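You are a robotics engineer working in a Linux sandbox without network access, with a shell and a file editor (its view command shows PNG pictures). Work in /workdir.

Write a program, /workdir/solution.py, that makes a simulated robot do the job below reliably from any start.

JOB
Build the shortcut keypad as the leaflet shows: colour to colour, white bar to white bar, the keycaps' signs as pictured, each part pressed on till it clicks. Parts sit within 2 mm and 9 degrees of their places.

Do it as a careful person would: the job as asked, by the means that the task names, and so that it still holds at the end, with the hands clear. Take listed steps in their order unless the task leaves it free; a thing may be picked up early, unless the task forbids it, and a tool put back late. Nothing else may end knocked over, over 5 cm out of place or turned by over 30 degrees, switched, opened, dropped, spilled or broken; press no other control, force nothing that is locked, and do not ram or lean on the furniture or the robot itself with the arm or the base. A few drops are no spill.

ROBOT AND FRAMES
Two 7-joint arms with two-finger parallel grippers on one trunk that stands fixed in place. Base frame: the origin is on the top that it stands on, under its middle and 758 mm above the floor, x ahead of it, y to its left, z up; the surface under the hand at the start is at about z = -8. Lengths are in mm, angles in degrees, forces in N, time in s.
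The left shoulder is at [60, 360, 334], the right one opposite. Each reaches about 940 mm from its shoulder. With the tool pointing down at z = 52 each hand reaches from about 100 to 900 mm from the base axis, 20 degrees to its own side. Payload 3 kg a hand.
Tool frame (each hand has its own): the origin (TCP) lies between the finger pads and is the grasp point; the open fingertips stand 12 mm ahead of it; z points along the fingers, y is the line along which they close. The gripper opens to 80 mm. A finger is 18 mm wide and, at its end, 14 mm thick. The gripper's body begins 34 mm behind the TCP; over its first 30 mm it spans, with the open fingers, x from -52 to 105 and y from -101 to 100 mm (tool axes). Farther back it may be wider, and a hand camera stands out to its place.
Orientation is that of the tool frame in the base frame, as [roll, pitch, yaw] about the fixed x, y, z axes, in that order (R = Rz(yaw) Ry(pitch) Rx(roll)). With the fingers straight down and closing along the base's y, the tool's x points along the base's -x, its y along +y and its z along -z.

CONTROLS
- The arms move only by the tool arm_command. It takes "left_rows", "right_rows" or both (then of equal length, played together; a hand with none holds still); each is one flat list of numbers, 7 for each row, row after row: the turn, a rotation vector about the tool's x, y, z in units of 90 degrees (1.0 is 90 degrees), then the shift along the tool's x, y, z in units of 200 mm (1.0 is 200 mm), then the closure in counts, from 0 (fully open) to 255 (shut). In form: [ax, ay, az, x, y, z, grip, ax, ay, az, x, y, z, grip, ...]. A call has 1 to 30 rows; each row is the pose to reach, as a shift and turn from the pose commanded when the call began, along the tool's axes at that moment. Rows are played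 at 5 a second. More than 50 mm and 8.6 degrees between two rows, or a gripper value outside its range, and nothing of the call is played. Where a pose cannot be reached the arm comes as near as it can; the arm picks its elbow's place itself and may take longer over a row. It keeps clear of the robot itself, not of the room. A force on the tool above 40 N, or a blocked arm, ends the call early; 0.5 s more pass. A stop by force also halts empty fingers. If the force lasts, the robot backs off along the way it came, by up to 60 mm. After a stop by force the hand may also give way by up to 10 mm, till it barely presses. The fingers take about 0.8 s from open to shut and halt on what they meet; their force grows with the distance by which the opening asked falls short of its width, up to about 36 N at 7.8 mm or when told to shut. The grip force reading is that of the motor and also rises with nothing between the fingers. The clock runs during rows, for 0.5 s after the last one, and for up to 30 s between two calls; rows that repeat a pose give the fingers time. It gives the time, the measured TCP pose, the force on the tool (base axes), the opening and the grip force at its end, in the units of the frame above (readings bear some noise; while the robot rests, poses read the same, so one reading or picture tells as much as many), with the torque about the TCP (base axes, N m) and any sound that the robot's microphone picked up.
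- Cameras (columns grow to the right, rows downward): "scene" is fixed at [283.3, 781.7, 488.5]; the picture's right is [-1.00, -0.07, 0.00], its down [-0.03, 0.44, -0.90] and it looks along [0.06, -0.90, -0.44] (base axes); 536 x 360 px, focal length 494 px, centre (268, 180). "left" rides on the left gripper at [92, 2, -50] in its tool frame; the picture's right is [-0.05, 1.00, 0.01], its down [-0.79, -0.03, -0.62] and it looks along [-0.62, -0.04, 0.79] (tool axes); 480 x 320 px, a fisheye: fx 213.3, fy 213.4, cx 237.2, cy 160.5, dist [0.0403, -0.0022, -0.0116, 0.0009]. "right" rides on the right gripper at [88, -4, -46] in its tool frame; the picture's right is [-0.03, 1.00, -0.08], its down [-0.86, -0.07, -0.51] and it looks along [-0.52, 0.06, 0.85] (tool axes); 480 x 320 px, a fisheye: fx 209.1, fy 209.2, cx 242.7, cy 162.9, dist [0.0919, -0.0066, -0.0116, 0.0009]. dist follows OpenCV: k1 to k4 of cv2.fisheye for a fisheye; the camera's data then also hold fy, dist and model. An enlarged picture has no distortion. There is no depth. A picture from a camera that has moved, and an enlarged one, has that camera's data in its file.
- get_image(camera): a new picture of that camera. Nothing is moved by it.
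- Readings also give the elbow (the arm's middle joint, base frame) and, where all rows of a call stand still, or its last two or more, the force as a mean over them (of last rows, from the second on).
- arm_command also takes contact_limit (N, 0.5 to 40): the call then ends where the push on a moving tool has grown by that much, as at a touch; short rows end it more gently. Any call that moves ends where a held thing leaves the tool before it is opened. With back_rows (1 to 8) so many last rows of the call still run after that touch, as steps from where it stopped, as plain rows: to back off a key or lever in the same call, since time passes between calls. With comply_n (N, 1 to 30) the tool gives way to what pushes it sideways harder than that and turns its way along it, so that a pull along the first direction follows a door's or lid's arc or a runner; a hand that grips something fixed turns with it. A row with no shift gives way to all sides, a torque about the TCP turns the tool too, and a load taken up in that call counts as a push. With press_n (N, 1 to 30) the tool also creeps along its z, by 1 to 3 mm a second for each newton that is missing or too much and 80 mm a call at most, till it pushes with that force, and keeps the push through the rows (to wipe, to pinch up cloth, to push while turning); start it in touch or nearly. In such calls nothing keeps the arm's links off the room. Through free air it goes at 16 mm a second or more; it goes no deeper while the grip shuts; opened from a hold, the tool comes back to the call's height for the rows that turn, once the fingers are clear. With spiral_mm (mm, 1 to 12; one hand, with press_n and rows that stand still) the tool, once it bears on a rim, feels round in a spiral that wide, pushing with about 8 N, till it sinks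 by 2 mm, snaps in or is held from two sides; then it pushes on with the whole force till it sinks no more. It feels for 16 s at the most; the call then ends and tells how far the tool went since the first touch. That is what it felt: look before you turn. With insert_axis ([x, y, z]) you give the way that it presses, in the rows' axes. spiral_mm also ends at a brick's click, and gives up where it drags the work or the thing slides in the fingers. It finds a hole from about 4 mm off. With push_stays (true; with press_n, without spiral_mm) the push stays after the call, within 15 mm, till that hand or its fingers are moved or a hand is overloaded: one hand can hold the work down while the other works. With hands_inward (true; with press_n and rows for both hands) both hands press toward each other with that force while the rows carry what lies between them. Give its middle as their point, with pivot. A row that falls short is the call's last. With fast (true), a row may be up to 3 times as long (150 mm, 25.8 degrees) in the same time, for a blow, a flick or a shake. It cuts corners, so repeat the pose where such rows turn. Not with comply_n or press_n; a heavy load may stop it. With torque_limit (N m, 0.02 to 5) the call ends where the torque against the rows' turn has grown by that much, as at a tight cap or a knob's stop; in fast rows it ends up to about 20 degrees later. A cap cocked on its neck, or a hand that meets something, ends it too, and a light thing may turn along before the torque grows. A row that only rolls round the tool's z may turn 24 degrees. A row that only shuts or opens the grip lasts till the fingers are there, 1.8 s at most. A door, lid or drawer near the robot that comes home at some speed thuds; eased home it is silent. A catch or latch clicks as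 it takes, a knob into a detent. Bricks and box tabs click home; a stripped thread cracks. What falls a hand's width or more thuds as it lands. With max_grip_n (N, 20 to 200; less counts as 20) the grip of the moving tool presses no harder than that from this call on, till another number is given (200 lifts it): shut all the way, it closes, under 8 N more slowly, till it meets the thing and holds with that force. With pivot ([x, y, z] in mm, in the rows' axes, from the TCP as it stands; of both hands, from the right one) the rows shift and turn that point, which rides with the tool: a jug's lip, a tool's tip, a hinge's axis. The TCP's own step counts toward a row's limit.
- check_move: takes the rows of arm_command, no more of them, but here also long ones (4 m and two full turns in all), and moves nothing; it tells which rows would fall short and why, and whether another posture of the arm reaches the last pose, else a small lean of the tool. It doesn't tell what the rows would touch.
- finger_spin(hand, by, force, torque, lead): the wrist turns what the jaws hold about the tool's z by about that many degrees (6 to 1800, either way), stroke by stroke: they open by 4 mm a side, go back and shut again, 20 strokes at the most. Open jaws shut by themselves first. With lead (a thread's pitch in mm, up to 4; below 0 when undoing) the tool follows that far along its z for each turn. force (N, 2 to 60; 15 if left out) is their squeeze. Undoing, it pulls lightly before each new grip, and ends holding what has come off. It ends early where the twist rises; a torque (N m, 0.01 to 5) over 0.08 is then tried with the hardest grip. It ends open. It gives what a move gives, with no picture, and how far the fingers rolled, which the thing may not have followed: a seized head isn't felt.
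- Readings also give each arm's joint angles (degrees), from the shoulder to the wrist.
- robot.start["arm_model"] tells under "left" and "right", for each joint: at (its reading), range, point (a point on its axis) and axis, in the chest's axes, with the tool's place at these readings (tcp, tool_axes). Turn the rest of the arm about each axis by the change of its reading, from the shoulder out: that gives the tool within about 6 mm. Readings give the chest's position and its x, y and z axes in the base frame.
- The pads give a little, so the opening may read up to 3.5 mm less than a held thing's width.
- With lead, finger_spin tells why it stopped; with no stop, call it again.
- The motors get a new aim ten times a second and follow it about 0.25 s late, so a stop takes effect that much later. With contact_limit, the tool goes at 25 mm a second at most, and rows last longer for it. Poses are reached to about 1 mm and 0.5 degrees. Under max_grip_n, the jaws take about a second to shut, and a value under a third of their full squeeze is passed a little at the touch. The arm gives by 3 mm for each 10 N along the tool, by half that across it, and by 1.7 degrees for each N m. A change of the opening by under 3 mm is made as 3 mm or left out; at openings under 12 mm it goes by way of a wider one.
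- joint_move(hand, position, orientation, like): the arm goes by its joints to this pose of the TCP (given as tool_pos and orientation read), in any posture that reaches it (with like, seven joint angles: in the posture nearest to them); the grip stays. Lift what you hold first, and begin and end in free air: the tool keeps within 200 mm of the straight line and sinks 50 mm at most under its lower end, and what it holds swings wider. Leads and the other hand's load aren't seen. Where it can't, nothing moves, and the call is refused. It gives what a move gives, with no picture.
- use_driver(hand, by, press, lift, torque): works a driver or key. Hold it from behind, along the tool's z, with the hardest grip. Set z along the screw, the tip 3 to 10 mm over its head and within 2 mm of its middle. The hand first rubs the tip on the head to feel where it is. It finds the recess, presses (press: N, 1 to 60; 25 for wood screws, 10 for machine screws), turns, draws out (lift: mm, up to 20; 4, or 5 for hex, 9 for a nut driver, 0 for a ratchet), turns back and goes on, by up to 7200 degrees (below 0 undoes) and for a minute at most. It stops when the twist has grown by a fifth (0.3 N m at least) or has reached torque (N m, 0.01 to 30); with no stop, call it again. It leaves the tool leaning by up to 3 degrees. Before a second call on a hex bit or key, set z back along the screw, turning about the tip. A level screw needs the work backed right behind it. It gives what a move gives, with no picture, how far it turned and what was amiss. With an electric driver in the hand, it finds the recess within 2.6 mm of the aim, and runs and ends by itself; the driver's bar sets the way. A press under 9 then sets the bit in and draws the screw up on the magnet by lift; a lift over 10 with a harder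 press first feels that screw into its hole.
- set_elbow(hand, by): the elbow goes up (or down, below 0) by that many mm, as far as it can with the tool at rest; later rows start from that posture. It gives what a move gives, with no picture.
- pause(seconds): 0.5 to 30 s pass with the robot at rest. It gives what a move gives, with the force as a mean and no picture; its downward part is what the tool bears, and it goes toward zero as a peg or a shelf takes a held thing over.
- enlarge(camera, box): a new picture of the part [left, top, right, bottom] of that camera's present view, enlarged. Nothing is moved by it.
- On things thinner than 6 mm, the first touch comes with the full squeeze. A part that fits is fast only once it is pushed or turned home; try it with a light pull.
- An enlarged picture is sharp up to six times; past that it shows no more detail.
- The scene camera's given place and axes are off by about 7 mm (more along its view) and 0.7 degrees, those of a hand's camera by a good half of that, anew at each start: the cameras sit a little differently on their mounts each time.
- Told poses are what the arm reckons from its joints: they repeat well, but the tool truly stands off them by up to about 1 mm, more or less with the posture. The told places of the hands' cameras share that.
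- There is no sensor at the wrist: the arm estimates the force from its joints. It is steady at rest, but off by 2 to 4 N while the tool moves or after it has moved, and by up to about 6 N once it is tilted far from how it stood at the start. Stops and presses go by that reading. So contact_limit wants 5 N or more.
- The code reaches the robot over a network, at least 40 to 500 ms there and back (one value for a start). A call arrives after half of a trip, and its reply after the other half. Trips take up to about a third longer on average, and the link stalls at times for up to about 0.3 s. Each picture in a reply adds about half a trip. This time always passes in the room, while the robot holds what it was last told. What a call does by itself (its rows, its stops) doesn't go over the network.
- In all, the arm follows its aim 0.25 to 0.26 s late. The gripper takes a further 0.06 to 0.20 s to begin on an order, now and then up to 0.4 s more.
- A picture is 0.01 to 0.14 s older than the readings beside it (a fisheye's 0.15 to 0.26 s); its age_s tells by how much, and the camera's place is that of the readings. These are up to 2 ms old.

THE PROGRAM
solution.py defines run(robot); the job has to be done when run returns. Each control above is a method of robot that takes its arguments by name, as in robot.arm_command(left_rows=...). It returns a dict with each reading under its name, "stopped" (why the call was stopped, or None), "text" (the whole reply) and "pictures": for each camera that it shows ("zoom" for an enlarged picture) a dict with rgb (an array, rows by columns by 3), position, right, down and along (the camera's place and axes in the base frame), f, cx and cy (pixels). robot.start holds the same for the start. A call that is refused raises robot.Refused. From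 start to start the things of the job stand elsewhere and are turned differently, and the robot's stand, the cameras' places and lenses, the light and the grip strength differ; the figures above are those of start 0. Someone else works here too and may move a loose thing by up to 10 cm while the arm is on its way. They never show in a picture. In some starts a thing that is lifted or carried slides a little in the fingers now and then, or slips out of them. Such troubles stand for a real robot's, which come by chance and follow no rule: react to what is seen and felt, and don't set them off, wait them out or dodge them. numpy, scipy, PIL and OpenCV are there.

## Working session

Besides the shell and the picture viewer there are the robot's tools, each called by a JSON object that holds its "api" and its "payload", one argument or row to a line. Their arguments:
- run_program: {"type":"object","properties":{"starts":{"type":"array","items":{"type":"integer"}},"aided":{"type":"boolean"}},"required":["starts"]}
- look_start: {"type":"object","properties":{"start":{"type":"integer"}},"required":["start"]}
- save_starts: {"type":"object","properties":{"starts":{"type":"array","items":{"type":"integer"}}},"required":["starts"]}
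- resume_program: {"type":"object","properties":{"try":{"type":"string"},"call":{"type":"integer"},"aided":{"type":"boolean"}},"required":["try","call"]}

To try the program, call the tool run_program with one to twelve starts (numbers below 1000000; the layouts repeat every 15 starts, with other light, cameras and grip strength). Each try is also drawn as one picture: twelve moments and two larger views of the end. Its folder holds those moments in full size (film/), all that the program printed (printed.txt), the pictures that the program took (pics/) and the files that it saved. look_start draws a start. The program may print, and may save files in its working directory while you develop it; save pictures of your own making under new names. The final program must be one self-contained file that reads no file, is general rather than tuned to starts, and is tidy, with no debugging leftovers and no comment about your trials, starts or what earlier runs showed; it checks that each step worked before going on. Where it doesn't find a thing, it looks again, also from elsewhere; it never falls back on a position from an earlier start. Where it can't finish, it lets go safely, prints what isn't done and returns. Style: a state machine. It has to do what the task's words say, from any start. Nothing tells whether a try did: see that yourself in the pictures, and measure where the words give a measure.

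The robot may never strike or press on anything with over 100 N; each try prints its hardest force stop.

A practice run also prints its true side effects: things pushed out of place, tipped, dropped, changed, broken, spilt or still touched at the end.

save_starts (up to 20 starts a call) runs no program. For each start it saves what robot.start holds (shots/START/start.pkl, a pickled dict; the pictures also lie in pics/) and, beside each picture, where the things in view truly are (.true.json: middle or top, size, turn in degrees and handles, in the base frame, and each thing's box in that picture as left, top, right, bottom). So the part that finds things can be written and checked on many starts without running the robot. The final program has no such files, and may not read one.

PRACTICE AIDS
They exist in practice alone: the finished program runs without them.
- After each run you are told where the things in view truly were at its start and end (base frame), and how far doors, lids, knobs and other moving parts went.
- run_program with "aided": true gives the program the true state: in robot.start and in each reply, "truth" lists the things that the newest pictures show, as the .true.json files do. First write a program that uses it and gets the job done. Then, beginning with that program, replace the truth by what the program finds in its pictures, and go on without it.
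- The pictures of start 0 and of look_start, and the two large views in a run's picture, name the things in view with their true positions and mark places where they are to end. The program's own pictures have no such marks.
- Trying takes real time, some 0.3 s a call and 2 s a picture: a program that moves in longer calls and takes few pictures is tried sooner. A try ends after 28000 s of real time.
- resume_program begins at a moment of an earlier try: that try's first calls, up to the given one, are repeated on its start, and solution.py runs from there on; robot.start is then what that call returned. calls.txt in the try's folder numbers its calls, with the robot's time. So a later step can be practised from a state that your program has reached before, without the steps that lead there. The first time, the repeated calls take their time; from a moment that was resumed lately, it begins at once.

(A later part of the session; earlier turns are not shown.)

```bash
cd /workdir && cat src/i_job.py
```

```text
# ---------------------------------------------------------------- the state machine

PATIENCE = 40
NUDGES = (0, 0, 0.7, -0.7, 0)
ROUNDED = 0.4  # by so much its rounded edges make a held keycap seem farther from the camera
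SLIDES = (0, 0, 35, -35)
TOUCH = 8


class Job:
    """Each state is a method that checks its own work and gives the next state; a Trouble leads to recover."""

    def __init__(self, robot):
        self.robot = robot
        self.arms = [Arm(robot, side) for side in ("left", "right")]
        self.bench = Bench()
        self.planner = Planner(self.bench, self.arms)
        self.plan = self.held = self.gripped = None
        self.attempt = []
        self.mapped = False
        self.rounds = self.looks = self.probes = self.pushes = self.surveys = self.slides = 0

    def run(self):
        state = self.park
        while state:
            try:
                state = state()
            except (Trouble, self.robot.Refused) as trouble:
                print(f"Setback in {state.__name__}: {trouble}")
                self.rounds += 1
                state = None if state == self.finish else self.recover if self.rounds <= PATIENCE else self.finish
        missing = [part.name for part in self.bench.parts if not part.seated]
        print("Not fitted: " + ", ".join(missing) if missing else "The keypad is built.")

    # Helpers

    def route(self, goal):
        """A way to the goal with the fingers, and what they hold, above all the parts."""
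        below = apply(self.held, self.plan.part.shape.corners)[:, 2].max() if self.arm.holding else FINGERTIP
        return self.planner.route(self.arm, goal, 450 if self.arm.pose[2, 3] > 600 else self.bench.level + HEADROOM + below)

    def relax(self, place=None):
        """Eases the arm, on the spot or on the way to a place, as far as the hand has room to sway."""
        hand_room, start = self.planner.hand_room, self.arm.pose
        floor = min(lowest(start) - 4, self.bench.level + HEADROOM + 16 * (place is None))
        enough = min(hand_room(start), 30) - 4
        self.arm.relax(start[:3, 3] if place is None else place, lambda tool: lowest(tool) > floor and hand_room(tool) > enough)

    def move(self, goal):
        stations = self.route(goal)
        if not stations:
            self.loosen(0.6)
            stations = self.route(goal)
        if not stations:
            raise Trouble("no way leads there")
        self.arm.go(*stations)
        self.relax()

    def view_from(self, goals):
        """Travels to the first of these high poses that is free and in reach; tells whether there was one."""
        routes = (self.route(goal) for goal in goals if self.planner.hand_room(goal) > 20 and self.arm.reaches(goal))
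        stations = next(filter(None, routes), None)
        if stations:
            self.arm.go(*stations, slack=45)
            self.relax()
        return bool(stations)

    def loosen(self, bearable=1.3):
        """If the arm is more cramped than that, takes the hand to where it can be eased; by the joints, if rows stall."""
        arm, start = self.arm, self.arm.pose
        places = [np.r_[arm.handy(place), max(start[2, 3], self.bench.level + 95) + higher]
                  for higher in (0, 100, -40) for place in (start[:3, 3], self.bench.hub())]
        if arm.cramp > bearable and not self.view_from(frame(place - start[:3, 3]) @ start for place in places):
            for place in places:
                if arm.cramp > bearable:
                    self.relax(place)

    def use(self, arm):
        """Makes this arm the working one and parks the other."""
        self.arms[arm is self.arms[0]].park()
        self.arm = arm

    def overlook(self, target, distance, heading, tilt):
        """Takes the camera to look at the target from high up, as nearly so as the arm can."""
        choices = itertools.product((0, 25, -25), (0, 50, 100), (0, 12), (0, 60, -80))
        goals = [self.arm.aimed(target + (ahead, 0, 0), distance + farther, heading + turn, tilt + lean)
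                 for turn, ahead, lean, farther in choices]
        for bearable in (1.3, 0):
            self.loosen(bearable)
            if not self.arm.holding:
                self.arm.opening = 80
            if self.view_from(goals):
                return
        raise Trouble("no view from above is in reach")

    def withdraw(self):
        """Takes the hand high over the work, or as near to that as is handy."""
        self.overlook(np.r_[self.arm.handy(self.bench.hub()), self.bench.level], 380, 0, 28)

    def close_up(self, part, margin):
        return self.arm.look(around(self.bench.centre(part), norm(part.extent) / 2 + margin))

    def spot_case(self, tops):
        """Checks the likeliest places for the case in enlarged pictures."""
        bench = self.bench
        for _, guess in sorted((case for top in tops for case in top.cases()), key=lambda case: -case[0])[:5]:
            view = self.arm.look(around(guess[:3, 3], 85))
            pose, agreement = bench.find_case(view, guess, 22, range(-27, 28, 3))
            if agreement > SURE:
                bench.place_case(upright(view.on_level(view.project(pose[:3, 3]), bench.level), yaw_of(pose)))
                return True
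        return False

    def spot_parts(self, wanted, overview):
        """Checks the likeliest places for these parts in enlarged pictures; gives (part, merit, pose)."""
        bench, views, sightings = self.bench, [], []
        top, strays = TopView(overview, bench.level + 12), len(wanted) < 4
        taken = [overview.on_level(overview.project(bench.centre(part)), bench.level + 12)
                 for part in bench.parts if part.found and not part.seated]
        for part in wanted:
            spots = [(score - bench.doubt(part, pose[:3, 3]), pose[:3, 3]) for score, pose in top.parts(part)
                     if all(norm(pose[:3, 3] - other) > 10 for other in taken)]
            for score, spot in sorted(spots, key=lambda spot: -spot[0])[:4 if part.colour and not strays else 8]:
                view = next((v for v in views if v.shows(v.project(around(spot, part.extent[0]))).all()), None)
                if view is None:
                    view = self.arm.look(around(spot + np.clip(top.places.mean((0, 1)) - spot, -35, 35), 80))
                    views.append(view)
                guess = frame((*spot[:2], bench.floors()[0]))
                pose, agreement = bench.find_loose(view, part, guess, part.extent[0] / 2 + 2, strays)
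                merit = agreement + (score - bench.doubt(part, spot)) / 2
                if merit > SURE:
                    sightings.append((part, merit, pose))
                if strays and part.colour and min(merit, agreement) > CLEAR:
                    break
        return sightings

    def track_held(self):
        """Measures how the part sits in the fingers; unless it has slid, the grip's height counts too."""
        bench, part = self.bench, self.plan.part
        view = self.close_up(part, 6)
        pose, agreement = bench.find_held(view, part, self.held)
        if agreement < SURE * (0.7 if alike(pose, view.tool @ self.held, 1.2, 3) else 1):
            raise Trouble(f"the {part.name} is not seen in the fingers")
        sunk = (view.tool @ self.gripped - pose)[2, 3]
        part.pose = bench.levelled(view, part, pose, 0.6 * sunk * (abs(sunk) < 1))
        self.held = inv(view.tool) @ part.pose
        if not alike(self.held, inv(self.plan.grasp), 7, 20) or tilt_of(self.goal() @ DOWN) > 2 * LEAN:
            raise Trouble(f"the {part.name} has slid too far")

    def case_view(self):
        """A picture of the part and of the case's marks near its seat."""
        bench, part = self.bench, self.plan.part
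        marks = bench.case.shape.table[:, :3]
        marks = bench.points(bench.case.pose, marks[norm(marks - part.seat, axis=1) < (85 if part.round else 60)])
        return self.arm.look(np.vstack([marks, around(bench.centre(part), 20)]))

    def goal(self):
        """The tool's pose once the held part is where the plan wants it."""
        plan = self.plan
        return (spun(self.bench.seat(plan.part), plan.yaw) if plan.rest is None else plan.rest) @ inv(self.held)

    def let_go(self):
        part = self.plan.part
        part.pose, self.gripped = self.arm.pose @ self.held, None
        self.arm.ease()
        self.arm.open(self.planner.finger_room(part, part.pose, inv(self.held))[0])
        self.lift()

    def lift(self):
        """Rises clear of the parts, and out of a steep lean, in which the wrist is near its end."""
        pose, z = self.arm.pose, self.bench.level + HEADROOM + FINGERTIP + 8
        if pose[2, 3] < z and tilt_of(pose @ DOWN) > 2 * LEAN:
            pose = tool_pose(pose[:3, 3], yaw_of(pose @ DOWN))
        self.arm.go(at_height(pose, max(pose[2, 3], z)), step=12, slack=10)

    # States

    def park(self):
        for arm in self.arms[::-1]:
            arm.park()
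        return self.choose

    def choose(self):
        """Picks the next thing to do."""
        bench = self.bench
        part = next((part for part in bench.parts if not part.seated), None)
        self.rounds += 1
        if part is None or self.rounds > PATIENCE:
            return self.finish
        if not bench.case.found:
            return self.scout if bench.case.pose is None else self.find_case
        if not self.mapped:
            return self.map_room
        if not self.arm.mount.calibrated:
            return self.calibrate
        if not bench.touched:
            return self.touch
        if self.slides < len(SLIDES) and norm(self.planner.case_shift()) > 8:
            self.plan = self.planner.case_handle(self.arm)
            if self.plan.cost < 10:
                return self.slide_case
        if not part.found:
            return self.survey
        self.plan = self.planner.best(part, self.arm)
        if self.plan.cost > UNSAFE:
            bench.give_up_place(part)
            self.planner.mishaps, self.mapped = [], self.rounds < PATIENCE / 2
            raise Trouble(f"there is no safe way to take the {part.name}")
        return self.approach if self.plan.arm is self.arm else self.change_arm

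    def scout(self):
        """Looks over the whole desk for the case and the cluster of parts, and picks the arm for them."""
        bench = self.bench
        for side, x, y in ((0, 290, 80), (1, 290, -80), (0, 380, 200), (1, 380, -200)):
            self.use(self.arms[side])
            self.arm.go(self.arm.aimed(np.array([x, y, 0]), 540, 0, 32))
            self.arm.relax(self.arm.pose[:3, 3])
            tops = [TopView(self.arm.look(disc(230, bench.level, x, across)), bench.level) for across in (-330, 0, 330)]
            if not self.spot_case(tops):
                continue
            spots = []
            for part in bench.parts[1:7]:
                seen = [spot for top in tops for spot in top.parts(part) if not alike(spot[1], bench.case.pose, 75, 180)]
                spots += sorted(seen, key=lambda spot: -spot[0])[:5]
            cluster = densest(spots, bench.centre(bench.case))
            for part in bench.parts:
                part.pose, part.expected = frame(cluster), cluster
            work = np.vstack([disc(100, 0, *cluster[:2])] + [bench.seat(part)[:3, 3] for part in bench.parts])
            self.use(min(self.arms, key=lambda arm: max(map(strain, arm.radius(work))) - arm.radius(work).min() / 1000))
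            return self.choose
        print("The case was not found.")
        return self.finish

    def map_room(self):
        """Finds the tall things that the hand has to keep off."""
        bench, views = self.bench, []
        target = bench.hub() + (120, -30, 0)
        for offset in ((30, 70, 0), (80, 0, 0), (30, -70, 0), (-10, 10, 0)):
            self.overlook(target + offset, 470, 0, 12)
            views.append(self.arm.look(oblong(440, 620, bench.level, target[0] + 60, target[1])))
        points = stereo_points(views)
        points = points[(points[:, 2] > bench.level + 34) & np.all([arm.radius(points) > 150 for arm in self.arms], 0)]
        points = points[cKDTree(points).query_ball_point(points, 8, return_length=True) >= 4]
        bench.room, self.mapped = np.unique(np.rint(points / 8), axis=0) * 8, True
        return self.choose

    def find_case(self):
        """Looks for the case around its last place."""
        bench = self.bench
        self.surveys += 1
        centre = bench.centre(bench.case)
        self.overlook((centre + bench.hub()) / 2, 400, (0, 35, -35)[self.surveys % 3], 26)
        if not self.spot_case([TopView(self.arm.look(around(centre, 220)), bench.level)]):
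            raise Trouble("the case is not in view")
        return self.carry if self.arm.holding else self.choose

    def calibrate(self):
        """Views the case from all round, which shows how the camera truly sits and how large the kit is."""
        arm, bench, sightings = self.arm, self.bench, []
        easy = bearing(bench.case.pose[:2, 3] - arm.shoulder) + arm.easy_heading
        arm.opening = 80
        for turn, tilt, distance in ((-120, 0, 250), (-70, 0, 150), (-20, 25, 270), (25, 15, 160), (75, 0, 150), (120, 0, 220)):
            if not self.view_from(arm.aimed(bench.case.pose[:3, 3], away, easy + turn, lean)
                                  for away, lean in ((distance, tilt), (150, 0), (250, 0), (330, 15))):
                continue
            view = arm.look(bench.points(bench.case.pose, 1.2 * MARKS))
            pose, agreement = bench.find_case(view, bench.case.pose, 15, (0, -2.5, 2.5))
            if agreement > SURE:
                sightings.append((view, bench.seen(view, pose)))
                bench.place_case(pose)
        bench.case.found = False
        if len(sightings) < 4:
            raise Trouble("the case was seen from too few sides")
        bench.calibrate(arm.mount, sightings)
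        return self.choose

    def touch(self):
        """Feels the height of the case's top, which the pictures don't tell well."""
        arm, bench = self.arm, self.bench
        spots = bench.points(bench.case.pose, [(x, -18, CASE_TOP[0, 2]) for x in (-15, 15, 45)]) + (0, 0, FINGERTIP)
        goal = min((tool_pose(spot, heading) for spot in spots for heading in range(0, 360, 30)),
                   key=lambda tool: self.planner.reach_cost(arm, tool))
        self.attempt = [Mishap(arm, goal, 40, 6)]
        arm.open(0)
        self.move(raised(goal, 10))
        for _ in range(12):
            before = arm.pose[2, 3]
            arm.rise(-2, step=0.4)
            if arm.force[2] > arm.unloaded[2] + 3 and arm.pose[2, 3] > before - 0.7:
                bench.correct_height(arm.mount, arm.pose[2, 3] - goal[2, 3])
                bench.touched = True
                self.lift()
                return self.choose
        bench.case.found = False
        raise Trouble("the case's top was not felt")

    def slide_case(self):
        """Draws the case to where all its seats can be reached; if something is in the way, aslant the next time."""
        arm, bench, plan = self.arm, self.bench, self.plan
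        shift = apply(upright((0, 0, 1), SLIDES[self.slides]), self.planner.case_shift())
        self.slides += 1
        arm.opening = opening = self.planner.finger_room(plan.part, bench.seat(plan.part), plan.grasp)[0]
        self.move(at_height(bench.seat(plan.part) @ plan.grasp, bench.level + HEADROOM + FINGERTIP))
        goal = raised(bench.seat(plan.part) @ plan.grasp, -5 * (not plan.part.seated))
        if arm.rise(goal[2, 3] - arm.pose[2, 3], contact_limit=TOUCH):
            raise Trouble("the way down to the case is blocked")
        arm.open(0)
        start = arm.pose
        arm.play(arm.path(frame(shift) @ start, frame(shift) @ start, step=4), contact_limit=12)
        bench.place_case(frame((*(arm.pose - start)[:2, 3], 0)) @ bench.case.pose)
        bench.case.found = False
        arm.open(opening)
        self.lift()
        return self.choose

    def survey(self):
        """Looks from above for the parts whose places aren't known, from another side each time; at last for all anew."""
        bench, sightings = self.bench, []
        anew = self.surveys >= 6 or not len(self.planner.tray)
        lost = [part for part in bench.parts if not part.seated and (anew or not part.found)]
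        bench.share_out(lost, sightings)
        for _ in range(3):
            wanted = [part for part in lost if not part.found]
            if not wanted or lost[0].found and not anew:
                break
            centre = np.r_[wanted[0].expected[:2], bench.level]
            self.overlook(centre, 380, (0, 35, -35)[self.surveys % 3], 28)
            overview = self.arm.look(disc(170 + 30 * (self.surveys % 4), bench.level, *centre[:2]))
            sightings += self.spot_parts(wanted, overview)
            bench.share_out(lost, sightings)
            self.surveys += 1
        if not len(self.planner.tray):
            if sum(part.found for part in bench.parts) < 10:
                bench.share_out(lost, [])
                raise Trouble("most parts are not in view")
            bench.find_board(overview)
            self.planner.lay_out_tray()
        return self.choose

    def change_arm(self):
        self.withdraw()
        self.use(self.plan.arm)
        self.withdraw()
        return self.choose

    def approach(self):
        """Measures the part from above and again from right over it."""
        arm, bench, part, grasp = self.arm, self.bench, self.plan.part, self.plan.grasp
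        self.held, self.probes, self.pushes = inv(grasp), 0, 0
        looks, self.looks = self.looks + 1, 0
        self.attempt = [Mishap(arm, part.pose @ grasp, 6, 6), Mishap(arm, part.pose @ grasp, 180, 1)]
        arm.opening, planned = self.planner.finger_room(part, part.pose, grasp)[0], part.pose
        for far in (True, False):
            self.loosen(1.3 if far else 3)
            goal = at_height(part.pose @ grasp, bench.level + HEADROOM + FINGERTIP)
            if not far:
                self.move(goal)
            elif not self.view_from(raised(goal, 50) @ frame((-ahead, 0, 0)) for ahead in (50, 25, 0)):
                self.move(goal)
            view = self.close_up(part, 22 if far else 4)
            pose, agreement = bench.find_again(view, part, 18 if far else 3)
            confirmed = alike(pose, planned, 5, 12) and (tilt_of(pose) > TIPPED) == part.tipped
            if agreement < (SURE if confirmed or looks < 3 else CLEAR):
                bench.give_up_place(part)
                raise Trouble(f"the {part.name} is not where it was")
            part.pose, part.expected = pose, pose[:3, 3]
            if not confirmed:
                self.looks = looks
                return self.choose
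        if alike(pose, bench.seat(part), 15, 180):
            bench.track_case(self.case_view(), 10)
        return self.grip if bench.stand_off(view, part, pose) is None else self.check

    def grip(self):
        arm, part, grasp = self.arm, self.plan.part, self.plan.grasp
        goal, opening = part.pose @ grasp, arm.opening
        if not self.route(self.goal()):
            self.attempt = [Mishap(arm, self.goal(), 6, 6), Mishap(arm, goal, 6, 2)]
            raise Trouble(f"the {part.name} can't be carried there with this grasp")
        self.attempt = [Mishap(arm, goal, 6, 3), Mishap(arm, self.goal(), 20, 1.5)]
        arm.centre(goal, 0.6)
        arm.rise(goal[2, 3] - arm.pose[2, 3], contact_limit=TOUCH)
        if arm.pose[2, 3] > goal[2, 3] + 1.5:
            self.attempt = [Mishap(arm, spun(goal, turn), 26, 4) for turn in (0, 180)]
            raise Trouble(f"the way down to the {part.name} is blocked")
        arm.grip(self.planner.width(part, grasp))
        if part.tipped and not arm.holding:
            arm.grip(part.extent.min())
        if not arm.holding:
            arm.open(opening)
            if part.tipped:
                self.bench.give_up_place(part)
            raise Trouble(f"the fingers missed the {part.name}")
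        self.held = self.gripped = inv(arm.pose) @ part.pose
        self.lift()
        return self.carry if self.plan.rest is None else self.set_down

    def carry(self):
        """Takes the part high over its seat and makes sure of it and of the case."""
        arm, part = self.arm, self.plan.part
        self.move(raised(self.goal(), HEADROOM - part.seat[2]))
        if not arm.holding:
            raise Trouble(f"the {part.name} has left the fingers")
        part.pose = arm.pose @ self.held
        self.bench.track_case(self.case_view(), 6)
        self.track_held()
        return self.align

    def align(self):
        """Lines the part up just over its seat; after a miss, a little nearer or farther, which pictures tell least."""
        arm, part = self.arm, self.plan.part
        for _ in range(3):
            goal = raised(self.goal(), part.travel + 1.6)
            arm.go(at_height(goal, max(arm.pose[2, 3], goal[2, 3])), goal, step=10)
            if arm.force[2] > TOUCH - 1.5:
                raise Trouble(f"the {part.name} touches too early")
            part.pose = arm.pose @ self.held
            self.bench.track_case(self.case_view(), 3)
            self.track_held()
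            if alike(raised(self.goal(), part.travel + 1.6), arm.pose, 1.5, 2):
                aim = frame((self.goal() @ self.held - part.pose)[:3, 3]) @ arm.pose
                arm.centre(aim @ frame((NUDGES[self.probes] - ROUNDED * (part.kind == "keycap"), 0, 0)), 0.25)
                return self.insert
        raise Trouble(f"the {part.name} does not stay in line")

    def insert(self):
        """Lowers the part lightly into its seat, giving way to the bevels; the last try feels round for the way in."""
        arm, part = self.arm, self.plan.part
        entered, arm.clicked = self.goal()[2, 3] + part.entry, False
        self.probes += 1
        last = self.probes == len(NUDGES)
        arm.rise(entered - 1.2 - arm.pose[2, 3])
        for _ in range(4):
            if arm.pose[2, 3] > entered:
                arm.rise(-np.clip((arm.unloaded[2] + TOUCH - arm.force[2]) / STIFFNESS, 0, 0.6), arm.give)
        if last and arm.pose[2, 3] > entered:
            arm.feel()
        if arm.clicked or arm.pose[2, 3] <= entered:
            return self.press
        arm.ease()
        arm.rise(2)
        if last or not arm.holding:
            raise Trouble(f"the {part.name} does not go in")
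        return self.align

    def press(self):
        """Presses a keycap or a knob home. A part that sinks into the case is only let down onto its catch,
        to be pushed from above: in the grip, its click could jolt the hand or dash the fingers on the case."""
        arm, part = self.arm, self.plan.part
        if part.round:
            arm.opening = 0
        arm.press(24 if part.seat[2] > 0 else arm.unloaded[2] + 5.5, self.goal()[2, 3] - 1.2)
        self.let_go()
        return self.check

    def check(self):
        """Sees whether the part sits; with no click heard, that takes a push and a plain sight of it."""
        bench, part = self.bench, self.plan.part
        part.pose, part.expected = bench.seat(part), bench.seat(part)[:3, 3]
        bench.track_case(self.case_view(), 8)
        view = self.close_up(part, 7)
        fits = [bench.settle(view, part, raised(bench.seat(part), height), (2, 2, 2, 0.1, 0.1, 3), (0.7, 0.5, 0.4, 0.4))
                for height in np.arange(0, part.travel, 0.8)]
        pose, agreement = max(fits, key=lambda fit: fit[1])
        height = bench.stand_off(view, part, pose)
        if agreement < 0.9 * SURE or height is None:
            raise Trouble(f"the {part.name} is not seen on its seat")
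        part.pose = raised(bench.seat(part), height)
        if height > (0.9 if self.arm.clicked else 0.5 if self.pushes and agreement > 1.2 * SURE else -9):
            return self.push
        part.seated, part.pose = True, bench.seat(part)
        self.rounds = self.surveys = 0
        self.planner.mishaps, self.attempt, bench.decoys = [], [], []
        return self.choose

    def push(self):
        """Presses on the part's top with the shut fingers, with the other tip each time."""
        arm, bench, part = self.arm, self.bench, self.plan.part
        self.pushes += 1
        if self.pushes > 3:
            raise Trouble(f"the {part.name} does not click")
        top = bench.points(at_height(bench.seat(part), part.pose[2, 3]), (0, 0, part.shape.table[:, 2].max()))
        tips = apply(arm.pose, [(np.clip(-40 * arm.pose[2, 0], -7.5, 7.5), side * (-1) ** self.pushes, FINGERTIP) for side in (4, -4)])
        goal = min((frame(top - tip) @ arm.pose for tip in tips), key=lambda tool: max(self.planner.reach_cost(arm, tool), 3))
        arm.opening = 0
        arm.go(arm.pose, raised(goal, 8))
        arm.open(0)
        arm.clicked = False
        arm.rise(-10)
        arm.press(35, arm.pose[2, 3] - part.travel)
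        self.lift()
        arm.open(30)
        return self.check

    def set_down(self):
        """Leaves the held part at the plan's resting place; if it touches early there and elsewhere, it has slid."""
        arm, goal = self.arm, self.goal()
        self.probes += 1 + (tilt_of(self.plan.rest) > TIPPED)
        self.attempt = [Mishap(arm, goal, 20, 4)]
        self.move(raised(goal, 16))
        arm.rise(-16.3, contact_limit=TOUCH)
        if arm.pose[2, 3] > goal[2, 3] + 2.4 * self.probes:
            raise Trouble(f"something lies under the {self.plan.part.name}")
        self.let_go()
        return self.choose

    def recover(self):
        """Gets the hand clear and empty."""
        arm, plan = self.arm, self.plan
        if self.bench.case.pose is None:
            return self.park
        self.planner.mishaps, self.attempt = self.planner.mishaps + self.attempt, []
        with suppress(Trouble):
            self.lift()
        if arm.holding:
            if not self.bench.case.found and self.rounds < PATIENCE / 2:
                return self.find_case
            self.plan = self.planner.resting(arm, plan.part, inv(self.held), self.planner.free_spots(plan.part))
            return self.set_down
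        if self.gripped is not None:
            plan.part.expected, plan.part.found, self.gripped = arm.pose[:3, 3], False, None
        return self.choose

    def finish(self):
        """Lets go of anything held and takes the hand well clear."""
        arm = self.arm
        if arm.holding:
            arm.rise(self.bench.level - 20 - arm.pose[2, 3], contact_limit=TOUCH)
            arm.open(arm.gap + 8)
        arm.rise(max(self.bench.level + 110 - arm.pose[2, 3], 0), step=20)
        if self.bench.case.pose is not None:
            self.withdraw()


def run(robot):
    Job(robot).run()
```

```bash
cd /workdir && cat src/g_bench.py; cat t41.py; cat sub.py; cat mk.sh
```

```text
# ---------------------------------------------------------------- what is known of the desk

SURE, CLEAR = 0.5, 0.75
RESTING = (5, 5, 3, 0.1, 0.1, 10)
LYING = (5, 5, 3, 0.7, 0.7, 10)
LOOSE = (5, 5, 5, 3, 3, 5)
LEANING = (4, 4, 4, 10, 10, 10)


def best(fits, near=None):
    """The fit that agrees most; lying far from the pose near counts against it."""
    def merit(fit):
        step = np.eye(4) if near is None else inv(near) @ fit[0]
        return fit[1] - 0.008 * norm(turn_of(step)) - 0.008 * norm(step[:3, 3]) ** 2

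    return max(fits, key=merit)


class Bench:
    def __init__(self):
        self.case, self.board = Thing("case", case_shape()), Thing("board", board_shape())
        self.parts = leaflet_steps()
        self.size = 1.0
        self.level = 15.0
        self.touched = False
        self.room = np.zeros((0, 3))
        self.decoys, self.certain = [], None

    def points(self, pose, nominal):
        return apply(pose, np.multiply(nominal, self.size))

    def centre(self, thing):
        return self.points(thing.pose, thing.middle)

    def seat(self, part):
        return self.case.pose @ frame(part.seat * self.size)

    def floors(self):
        return self.level + self.size * np.array(FLOORS)

    def floor_under(self, point, margin):
        """The height of the board's or the case's top if the point lies over it, or within the margin of it; else of the desk."""
        for thing, z in zip((self.board, self.case), self.floors()):
            if thing.pose is None or (abs(apply(inv(thing.pose), point) / self.size - thing.middle) < thing.extent / 2 + margin)[:2].all():
                return z
        return self.floors().min()

    def underside(self, part, pose):
        return self.points(pose, part.shape.corners)[:, 2].min() - part.shape.corners[:, 2].min()

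    def laid(self, part, attitude, place):
        """The pose in which the part, turned as the attitude is, rests with its middle over the place."""
        x, y, _ = self.points(attitude, part.middle)
        return frame(np.subtract(place, (x, y, self.underside(part, attitude)))) @ attitude

    def on_desk(self, part, pose):
        return self.underside(part, pose) < self.floors().min() + 6

    def walls(self):
        return np.vstack([self.points(thing.pose, walls) for thing, walls in ((self.case, CASE_WALLS), (self.board, BOARD_WALLS))
                          if thing.pose is not None])

    def hub(self):
        """The middle of the work."""
        places = np.array([self.centre(thing) for thing in self.parts + [self.case]])
        return (places.min(0) + places.max(0)) / 2

    def place_case(self, pose):
        self.case.pose, self.case.found = upright(pose[:3, 3], yaw_of(pose)), True
        for part in self.parts:
            if part.seated:
                part.pose = self.seat(part)

    def seen(self, view, pose):
        return inv(view.camera) @ pose @ scaled(self.size)

    def blockers(self, view, thing):
        """The fingers and the other parts in the view."""
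        others = [part for part in self.parts if part.found and part is not thing
                  and view.shows(view.project(self.centre(part)), -250)]
        return [(finger_shape(view.gap), inv(view.mount.true))] + [(p.shape, self.seen(view, p.pose)) for p in others]

    def settle(self, view, thing, guess, spread, reaches=(1.2, 0.7, 0.4, 0.4)):
        """The pose near the guess that fits the view, and how well (0 to 1)."""
        pivot, idle = guess[:3, 3], guess[:3, 2] * thing.round

        def moved(x):
            return frame(pivot + x[:3], x[3:] - idle * (idle @ x[3:])) @ frame(-pivot) @ guess

        x, (agreement,) = refine([(view, thing.shape, self.blockers(view, thing))],
                                 lambda x: [self.seen(view, moved(x))], np.zeros(6), spread, reaches)
        return moved(x), agreement

    def find(self, view, thing, guesses, reach, spread, tries=1, grain=0.7):
        """Like settle, for the best of many guesses that may be up to reach mm off; a tie goes to the first guess."""
        ranked = search(view, thing.shape, [self.seen(view, guess) for guess in guesses], reach, grain,
                        self.blockers(view, thing))
        starts = []
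        for _, index, shift in ranked:
            if len(starts) < tries and not any(alike(guesses[index], start, np.inf, 40)
                                               and abs(tilt_of(guesses[index]) - tilt_of(start)) < 5 for start in starts):
                middle = self.points(guesses[index], thing.shape.table[:, :3].mean(0))
                starts.append(frame(view.on_level(view.project(middle) + shift, middle[2]) - middle) @ guesses[index])
        fits = [self.settle(view, thing, start, spread, (1.7 * grain, grain, 0.5, 0.4)) for start in starts]
        fits.append(self.settle(view, thing, guesses[0], spread, (0.7, 0.5, 0.4)))
        return max(fits, key=lambda fit: fit[1] + 0.04 * alike(fit[0], guesses[0], np.inf, 20))

    def levelled(self, view, thing, pose, by):
        """The pose moved along the line of sight till it is higher by this much."""
        middle = self.points(pose, thing.shape.table[:, :3].mean(0))
        sight = middle - view.camera[:3, 3]
        return frame(sight * by / sight[2]) @ pose

    def grounded(self, view, part, pose):
        """The pose put on the floor under it, or on another, if the view leaves that much doubt about its height."""
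        middle, underside = self.points(pose, part.middle), self.underside(part, pose)
        error = self.floor_under(middle, 0) - underside
        if abs(error) > 0.02 * norm(middle - view.camera[:3, 3]):
            error = min(self.floors() - underside, key=abs)
            error *= abs(error) < 1.8 or self.on_desk(part, pose)
        return self.levelled(view, part, pose, error)

    def fathom(self, view, part, pose, spread, near=None):
        """Settles the part from several distances, which its outline tells least; a knob, whose rims lie close, also from aside."""
        starts = [self.levelled(view, part, pose, by) for by in (0, -0.8, 0.8, -1.8, 1.8)]
        starts += [frame(aside) @ pose for aside in disc(0.9, 0, sides=6) if part.round]
        return best((self.settle(view, part, start, spread, (0.8, 0.6, 0.4, 0.4)) for start in starts), near)

    def find_loose(self, view, part, last, reach, may_have_fallen=True):
        """The part near its last pose: standing at that height, unless it fits far better lying or on another floor."""
        turns = [(0, 0, yaw_of(last) + wrap(turn, part.period)) for turn in range(0, part.period, 7)]
        on_end = [frame(turn=turn) for turn in (turns[:1] + [(180, 0, 0)] * may_have_fallen if part.round else turns)]
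        ways = [(on_end, RESTING, 4, 0), (part.lying, LYING, 12, 0.05), ([last] + part.leaning, LEANING, 6, 0.15)]
        if tilt_of(last) > TIPPED:
            ways.insert(0, ([last], LYING, 1, 0.05))
        height, fits = self.underside(part, last), [(last, 0)]
        heights = [height] + [z for z in self.floors() if abs(z - height) > 1]
        for (attitudes, spread, tries, handicap), z in itertools.product(ways, heights):
            x, y, _ = self.points(self.levelled(view, part, last, z - height), part.middle)
            guesses = [self.laid(part, attitude, (x, y, z)) for attitude in attitudes]
            pose, agreement = self.find(view, part, guesses, reach, spread, tries)
            if agreement > 0.6 * SURE:
                pose, agreement = self.fathom(view, part, pose, spread)
            fits.append((pose, agreement - handicap - self.flaws(view, part, pose)))
            if fits[-1][1] > CLEAR or not may_have_fallen:
                break
        pose, agreement = best(fits)
        pose = self.grounded(view, part, pose) if may_have_fallen else self.levelled(view, part, pose, height - pose[2, 3])
        if tilt_of(pose) < TIPPED:
            return upright(pose[:3, 3], yaw_of(pose)), agreement
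        rolls = range(0, 360, 180 if part.kind == "display" else 90)
        return min((spun(pose, roll) for roll in rolls), key=lambda same: norm(turn_of(inv(last) @ same))), agreement

    def find_again(self, view, part, reach):
        """Like find_loose; but a pose that was seen clearly holds against a view in which the part is dim or half hidden."""
        pose, agreement = self.find_loose(view, part, part.pose, reach)
        if agreement > CLEAR - 0.05:
            self.certain = pose
        elif part.pose is self.certain and not (agreement > SURE and alike(pose, part.pose, 5, 12)):
            if self.settle(view, part, part.pose, LYING)[1] > max(agreement, SURE) - 0.2:
                return part.pose, CLEAR
        return pose, agreement

    def find_held(self, view, part, held):
        """The part in the fingers, in which it may have slid and swung from its pose held."""
        last = view.tool @ held
        fits = [self.settle(view, part, last, LOOSE), self.find(view, part, [last], 2.5, LOOSE, grain=0.3)]
        if best(fits, last)[1] < CLEAR + 0.1:
            pads = frame((0, 0, FINGERTIP - 2))
            fits += [self.settle(view, part, view.tool @ pads @ frame((x, 0, z), (0, swing, 0)) @ inv(pads) @ held, LOOSE)
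                     for x in (-4, -2, 0, 2, 4) for z in (0, 2.5) for swing in (-18, -9, 0, 9, 18)]
        return self.fathom(view, part, best(fits, last)[0], LOOSE, last)

    def flaws(self, view, part, pose):
        """What it costs a fit that much of the part is out of sight, that its hue is wrong,
        that it is sunk or afloat, or that another part is in plain sight at its place."""
        outline = Outline(view, part.shape, self.seen(view, pose), self.blockers(view, part))
        middle, underside = self.points(pose, part.middle), self.underside(part, pose)
        cost = 2 * max(0.6 - outline.in_sight, 0)
        if part.colour:
            cost += 0.35 * outline.off_hue(part.colour) ** 2
        if self.board.pose is not None:
            cost += np.clip((self.floor_under(middle, -3) - 7 - underside) / 20, 0, 0.4)
            cost += np.clip((underside - 11 - self.floor_under(middle, 5)) / 40, 0, 0.15)
        for other in self.parts:
            apart = norm(view.project(self.centre(other)) - view.project(middle)) / outline.px_per_mm
            if other.seated and apart < 10:
                _, (plain,) = refine([(view, other.shape, ())], lambda x: [self.seen(view, frame(x) @ other.pose)], np.zeros(3), (2, 2, 1))
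                cost += max(plain - SURE, 0)
        return cost

    def give_up_place(self, part):
        part.found = False
        self.decoys.append(self.centre(part))

    def doubt(self, part, place):
        """What it costs a sighting to lie far from where the part should be, or where one has proved false."""
        return (norm((place - part.expected)[:2]) / 400) ** 2 + 0.15 * sum(norm((place - d)[:2]) < 12 for d in self.decoys)

    def share_out(self, parts, sightings):
        """Gives each of the parts a place of its own from the sightings, (part, merit, pose), where there is one."""
        taken = [self.centre(other) for other in self.parts if other.found and other not in parts]
        places, merits, poses = [], np.zeros((len(parts), len(sightings))), {}
        for part, merit, pose in sorted(sightings, key=lambda sighting: sighting[1]):
            middle = self.points(pose, part.middle)
            if all(norm(middle - other) > 8 for other in taken):
                column = next((k for k, place in enumerate(places) if norm(middle - place) < 10), len(places))
                places[column:column + 1] = [middle]
                merits[parts.index(part), column], poses[part, column] = merit ** 2, pose
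        columns = dict(zip(*linear_sum_assignment(-merits)))
        for row, part in enumerate(parts):
            part.found = (part, columns.get(row)) in poses
            part.pose = poses.get((part, columns.get(row)), part.pose)

    def find_board(self, view):
        """The board's outline round the parts that stand on it."""
        middle, (length, width), yaw = cv2.minAreaRect(np.float32([part.pose[:2, 3] for part in self.parts if part.found]))
        guesses = [upright((*middle, self.floors()[0]), yaw + 90 * (length < width) + wrap(turn, 30)) for turn in range(30)]
        pose, agreement = self.find(view, self.board, guesses, 35, RESTING, grain=2.0)
        self.board.pose = at_height(pose, self.floors()[0]) if agreement > 0.8 * SURE else guesses[0]

    def find_case(self, view, guess, reach, yaws):
        """The case near a rough guess, whatever its distance."""
        sight = guess[:3, 3] - view.camera[:3, 3]
        guesses = [frame(sight * farther) @ spun(guess, yaw) for yaw in yaws for farther in np.linspace(-0.12, 0.12, 9)]
        pose, _ = self.find(view, self.case, guesses, reach, (20, 20, 20, 0.5, 0.5, 5), grain=1.2)
        return self.settle(view, self.case, pose, (20, 20, 20, 1, 1, 5))

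    def track_case(self, view, reach):
        """Updates the case, and with it the camera's height, from a close view; it is lost if it isn't within reach mm."""
        pose, agreement = self.find(view, self.case, [at_height(self.case.pose, self.level)], reach, (3, 3, 0.15, 0.02, 0.02, 2))
        if agreement < SURE * (0.7 if alike(pose, self.case.pose, 1.2, 1) else 1):
            self.case.found = False
            raise Trouble("the case is not where it was")
        drift = 0.4 * np.clip(pose[2, 3] - self.level, -0.5, 0.5)
        view.mount.true = raised(view.mount.true, drift)
        self.place_case(raised(pose, -drift))

    def calibrate(self, mount, sightings):
        """Finds the camera's true mount and the case's pose and size from (view, the case in that camera's frame)."""
        views, guess, sample = [view for view, _ in sightings], self.case.pose, self.case.shape.table[::10, :3]
        spread = np.r_[4, 4, 4, 0.5, 0.5, 0.5, 15, 15, 15, 9, 5, [0.3, 0.3, 0.3, 0.05, 0.05, 0.05] * len(views)]

        def poses_of(x):
            case = guess @ upright(x[6:9], x[9]) @ scaled(1 + x[10] / 100)
            return [inv(view.tool @ frame(play[:3], play[3:]) @ mount.told @ frame(x[:3], x[3:6])) @ case
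                    for view, play in zip(views, x[11:].reshape(-1, 6))]

        def misfit(x):
            offsets = [view.pixels(apply(pose, sample)) - view.pixels(apply(sighted, sample))
                       for pose, (view, sighted) in zip(poses_of(x), sightings)]
            return np.r_[3 * np.ravel(offsets), x / spread]

        x = least_squares(misfit, np.zeros(len(spread)), x_scale=spread, max_nfev=20).x
        terms = [(view, self.case.shape, self.blockers(view, self.case)) for view in views]
        x, agreements = refine(terms, poses_of, x, spread, (0.6, 0.4))
        if min(agreements) < 0.8 * SURE or abs(x[11:]).max() > 1.5:
            raise Trouble("the views of the case disagree")
        mount.true, mount.calibrated = mount.told @ frame(x[:3], x[3:6]), True
        self.size = 1 + x[10] / 100
        self.place_case(guess @ upright(x[6:9], x[9]))
        felt, self.level = self.level, self.case.pose[2, 3]
        if self.touched:
            self.correct_height(mount, felt - self.level)

    def correct_height(self, mount, error):
        mount.true = raised(mount.true, -error)
        self.level += error
        self.place_case(raised(self.case.pose, error))

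    def stand_off(self, view, part, pose):
        """How far a part seen at this pose has yet to go into its seat; None if it hasn't entered it."""
        seat = self.seat(part)
        middle = self.points(pose, part.middle)
        sight, offset = unit(middle - view.camera[:3, 3]), middle - self.points(seat, part.middle)
        offset -= sight * np.clip(offset[:2] @ sight[:2] / (sight[:2] @ sight[:2]), -2.5, 2.5)
        turn = inv(seat) @ pose
        turned = max(tilt_of(turn), 0 if part.round else abs(wrap(yaw_of(turn), part.period)))
        return offset[2] if norm(offset[:2]) < 1.2 and turned < 8 and offset[2] < part.entry else None
exec(open('ld.py').read())
import types
r=Run(sys.argv[1]); s=int(sys.argv[1].split('start')[1])%15
e=next(e for e in r.log if e['state']=='approach' and e['view']>=int(sys.argv[2])); b,t=r.bench(e); b.board.pose=next(x for x in r.log if x['name']=='board')['pose']; b.room=np.load(r.d+'/room.npy')
st=pickle.load(open(f'shots/{s}/start.pkl','rb')); arms=[Arm(types.SimpleNamespace(start=st),x) for x in('left','right')]; P=Planner(b,arms); P.lay_out_tray()
print(t.name,b.seat(t)[:3,3])
for arm in arms:
    for g in P.grasps(t):
        c,y=P.endings(arm,t,g); a,z=t.pose@g,spun(b.seat(t),y)@g
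        f=lambda x:f'tw {arm.twist(x):4.0f} slack {arm.slack(at_height(x,b.level+44)):4.0f} body {P.body_room(x):4.0f} hand {P.hand_room(x):3.0f}'
        print(arm.side[0],f'{yaw_of(g@DOWN):4.0f}/{np.degrees(np.arcsin(g[2,0])):3.0f} pick {P.cost(arm,t,t.pose,g):5.1f}',f(a),f'| end {c:5.1f}',f(z))
def sub(f,a,b):
    s=open(f).read(); assert s.count(a)==1,(f,a,s.count(a)); open(f,'w').write(s.replace(a,b))
def between(f,a,b,new):
    s=open(f).read(); assert s.count(a)==1,(f,a,s.count(a)); i=s.index(a); j=s.index(b,i+1) if b else len(s); open(f,'w').write(s[:i]+new+s[j:])
#!/bin/sh
cd /workdir; if [ "$1" = final ]; then cat src/[a-z]_*.py > solution.py; else cat src/[a-z]_*.py dev.py $1 > solution.py; fi; python -m py_compile solution.py && wc -l solution.py
```

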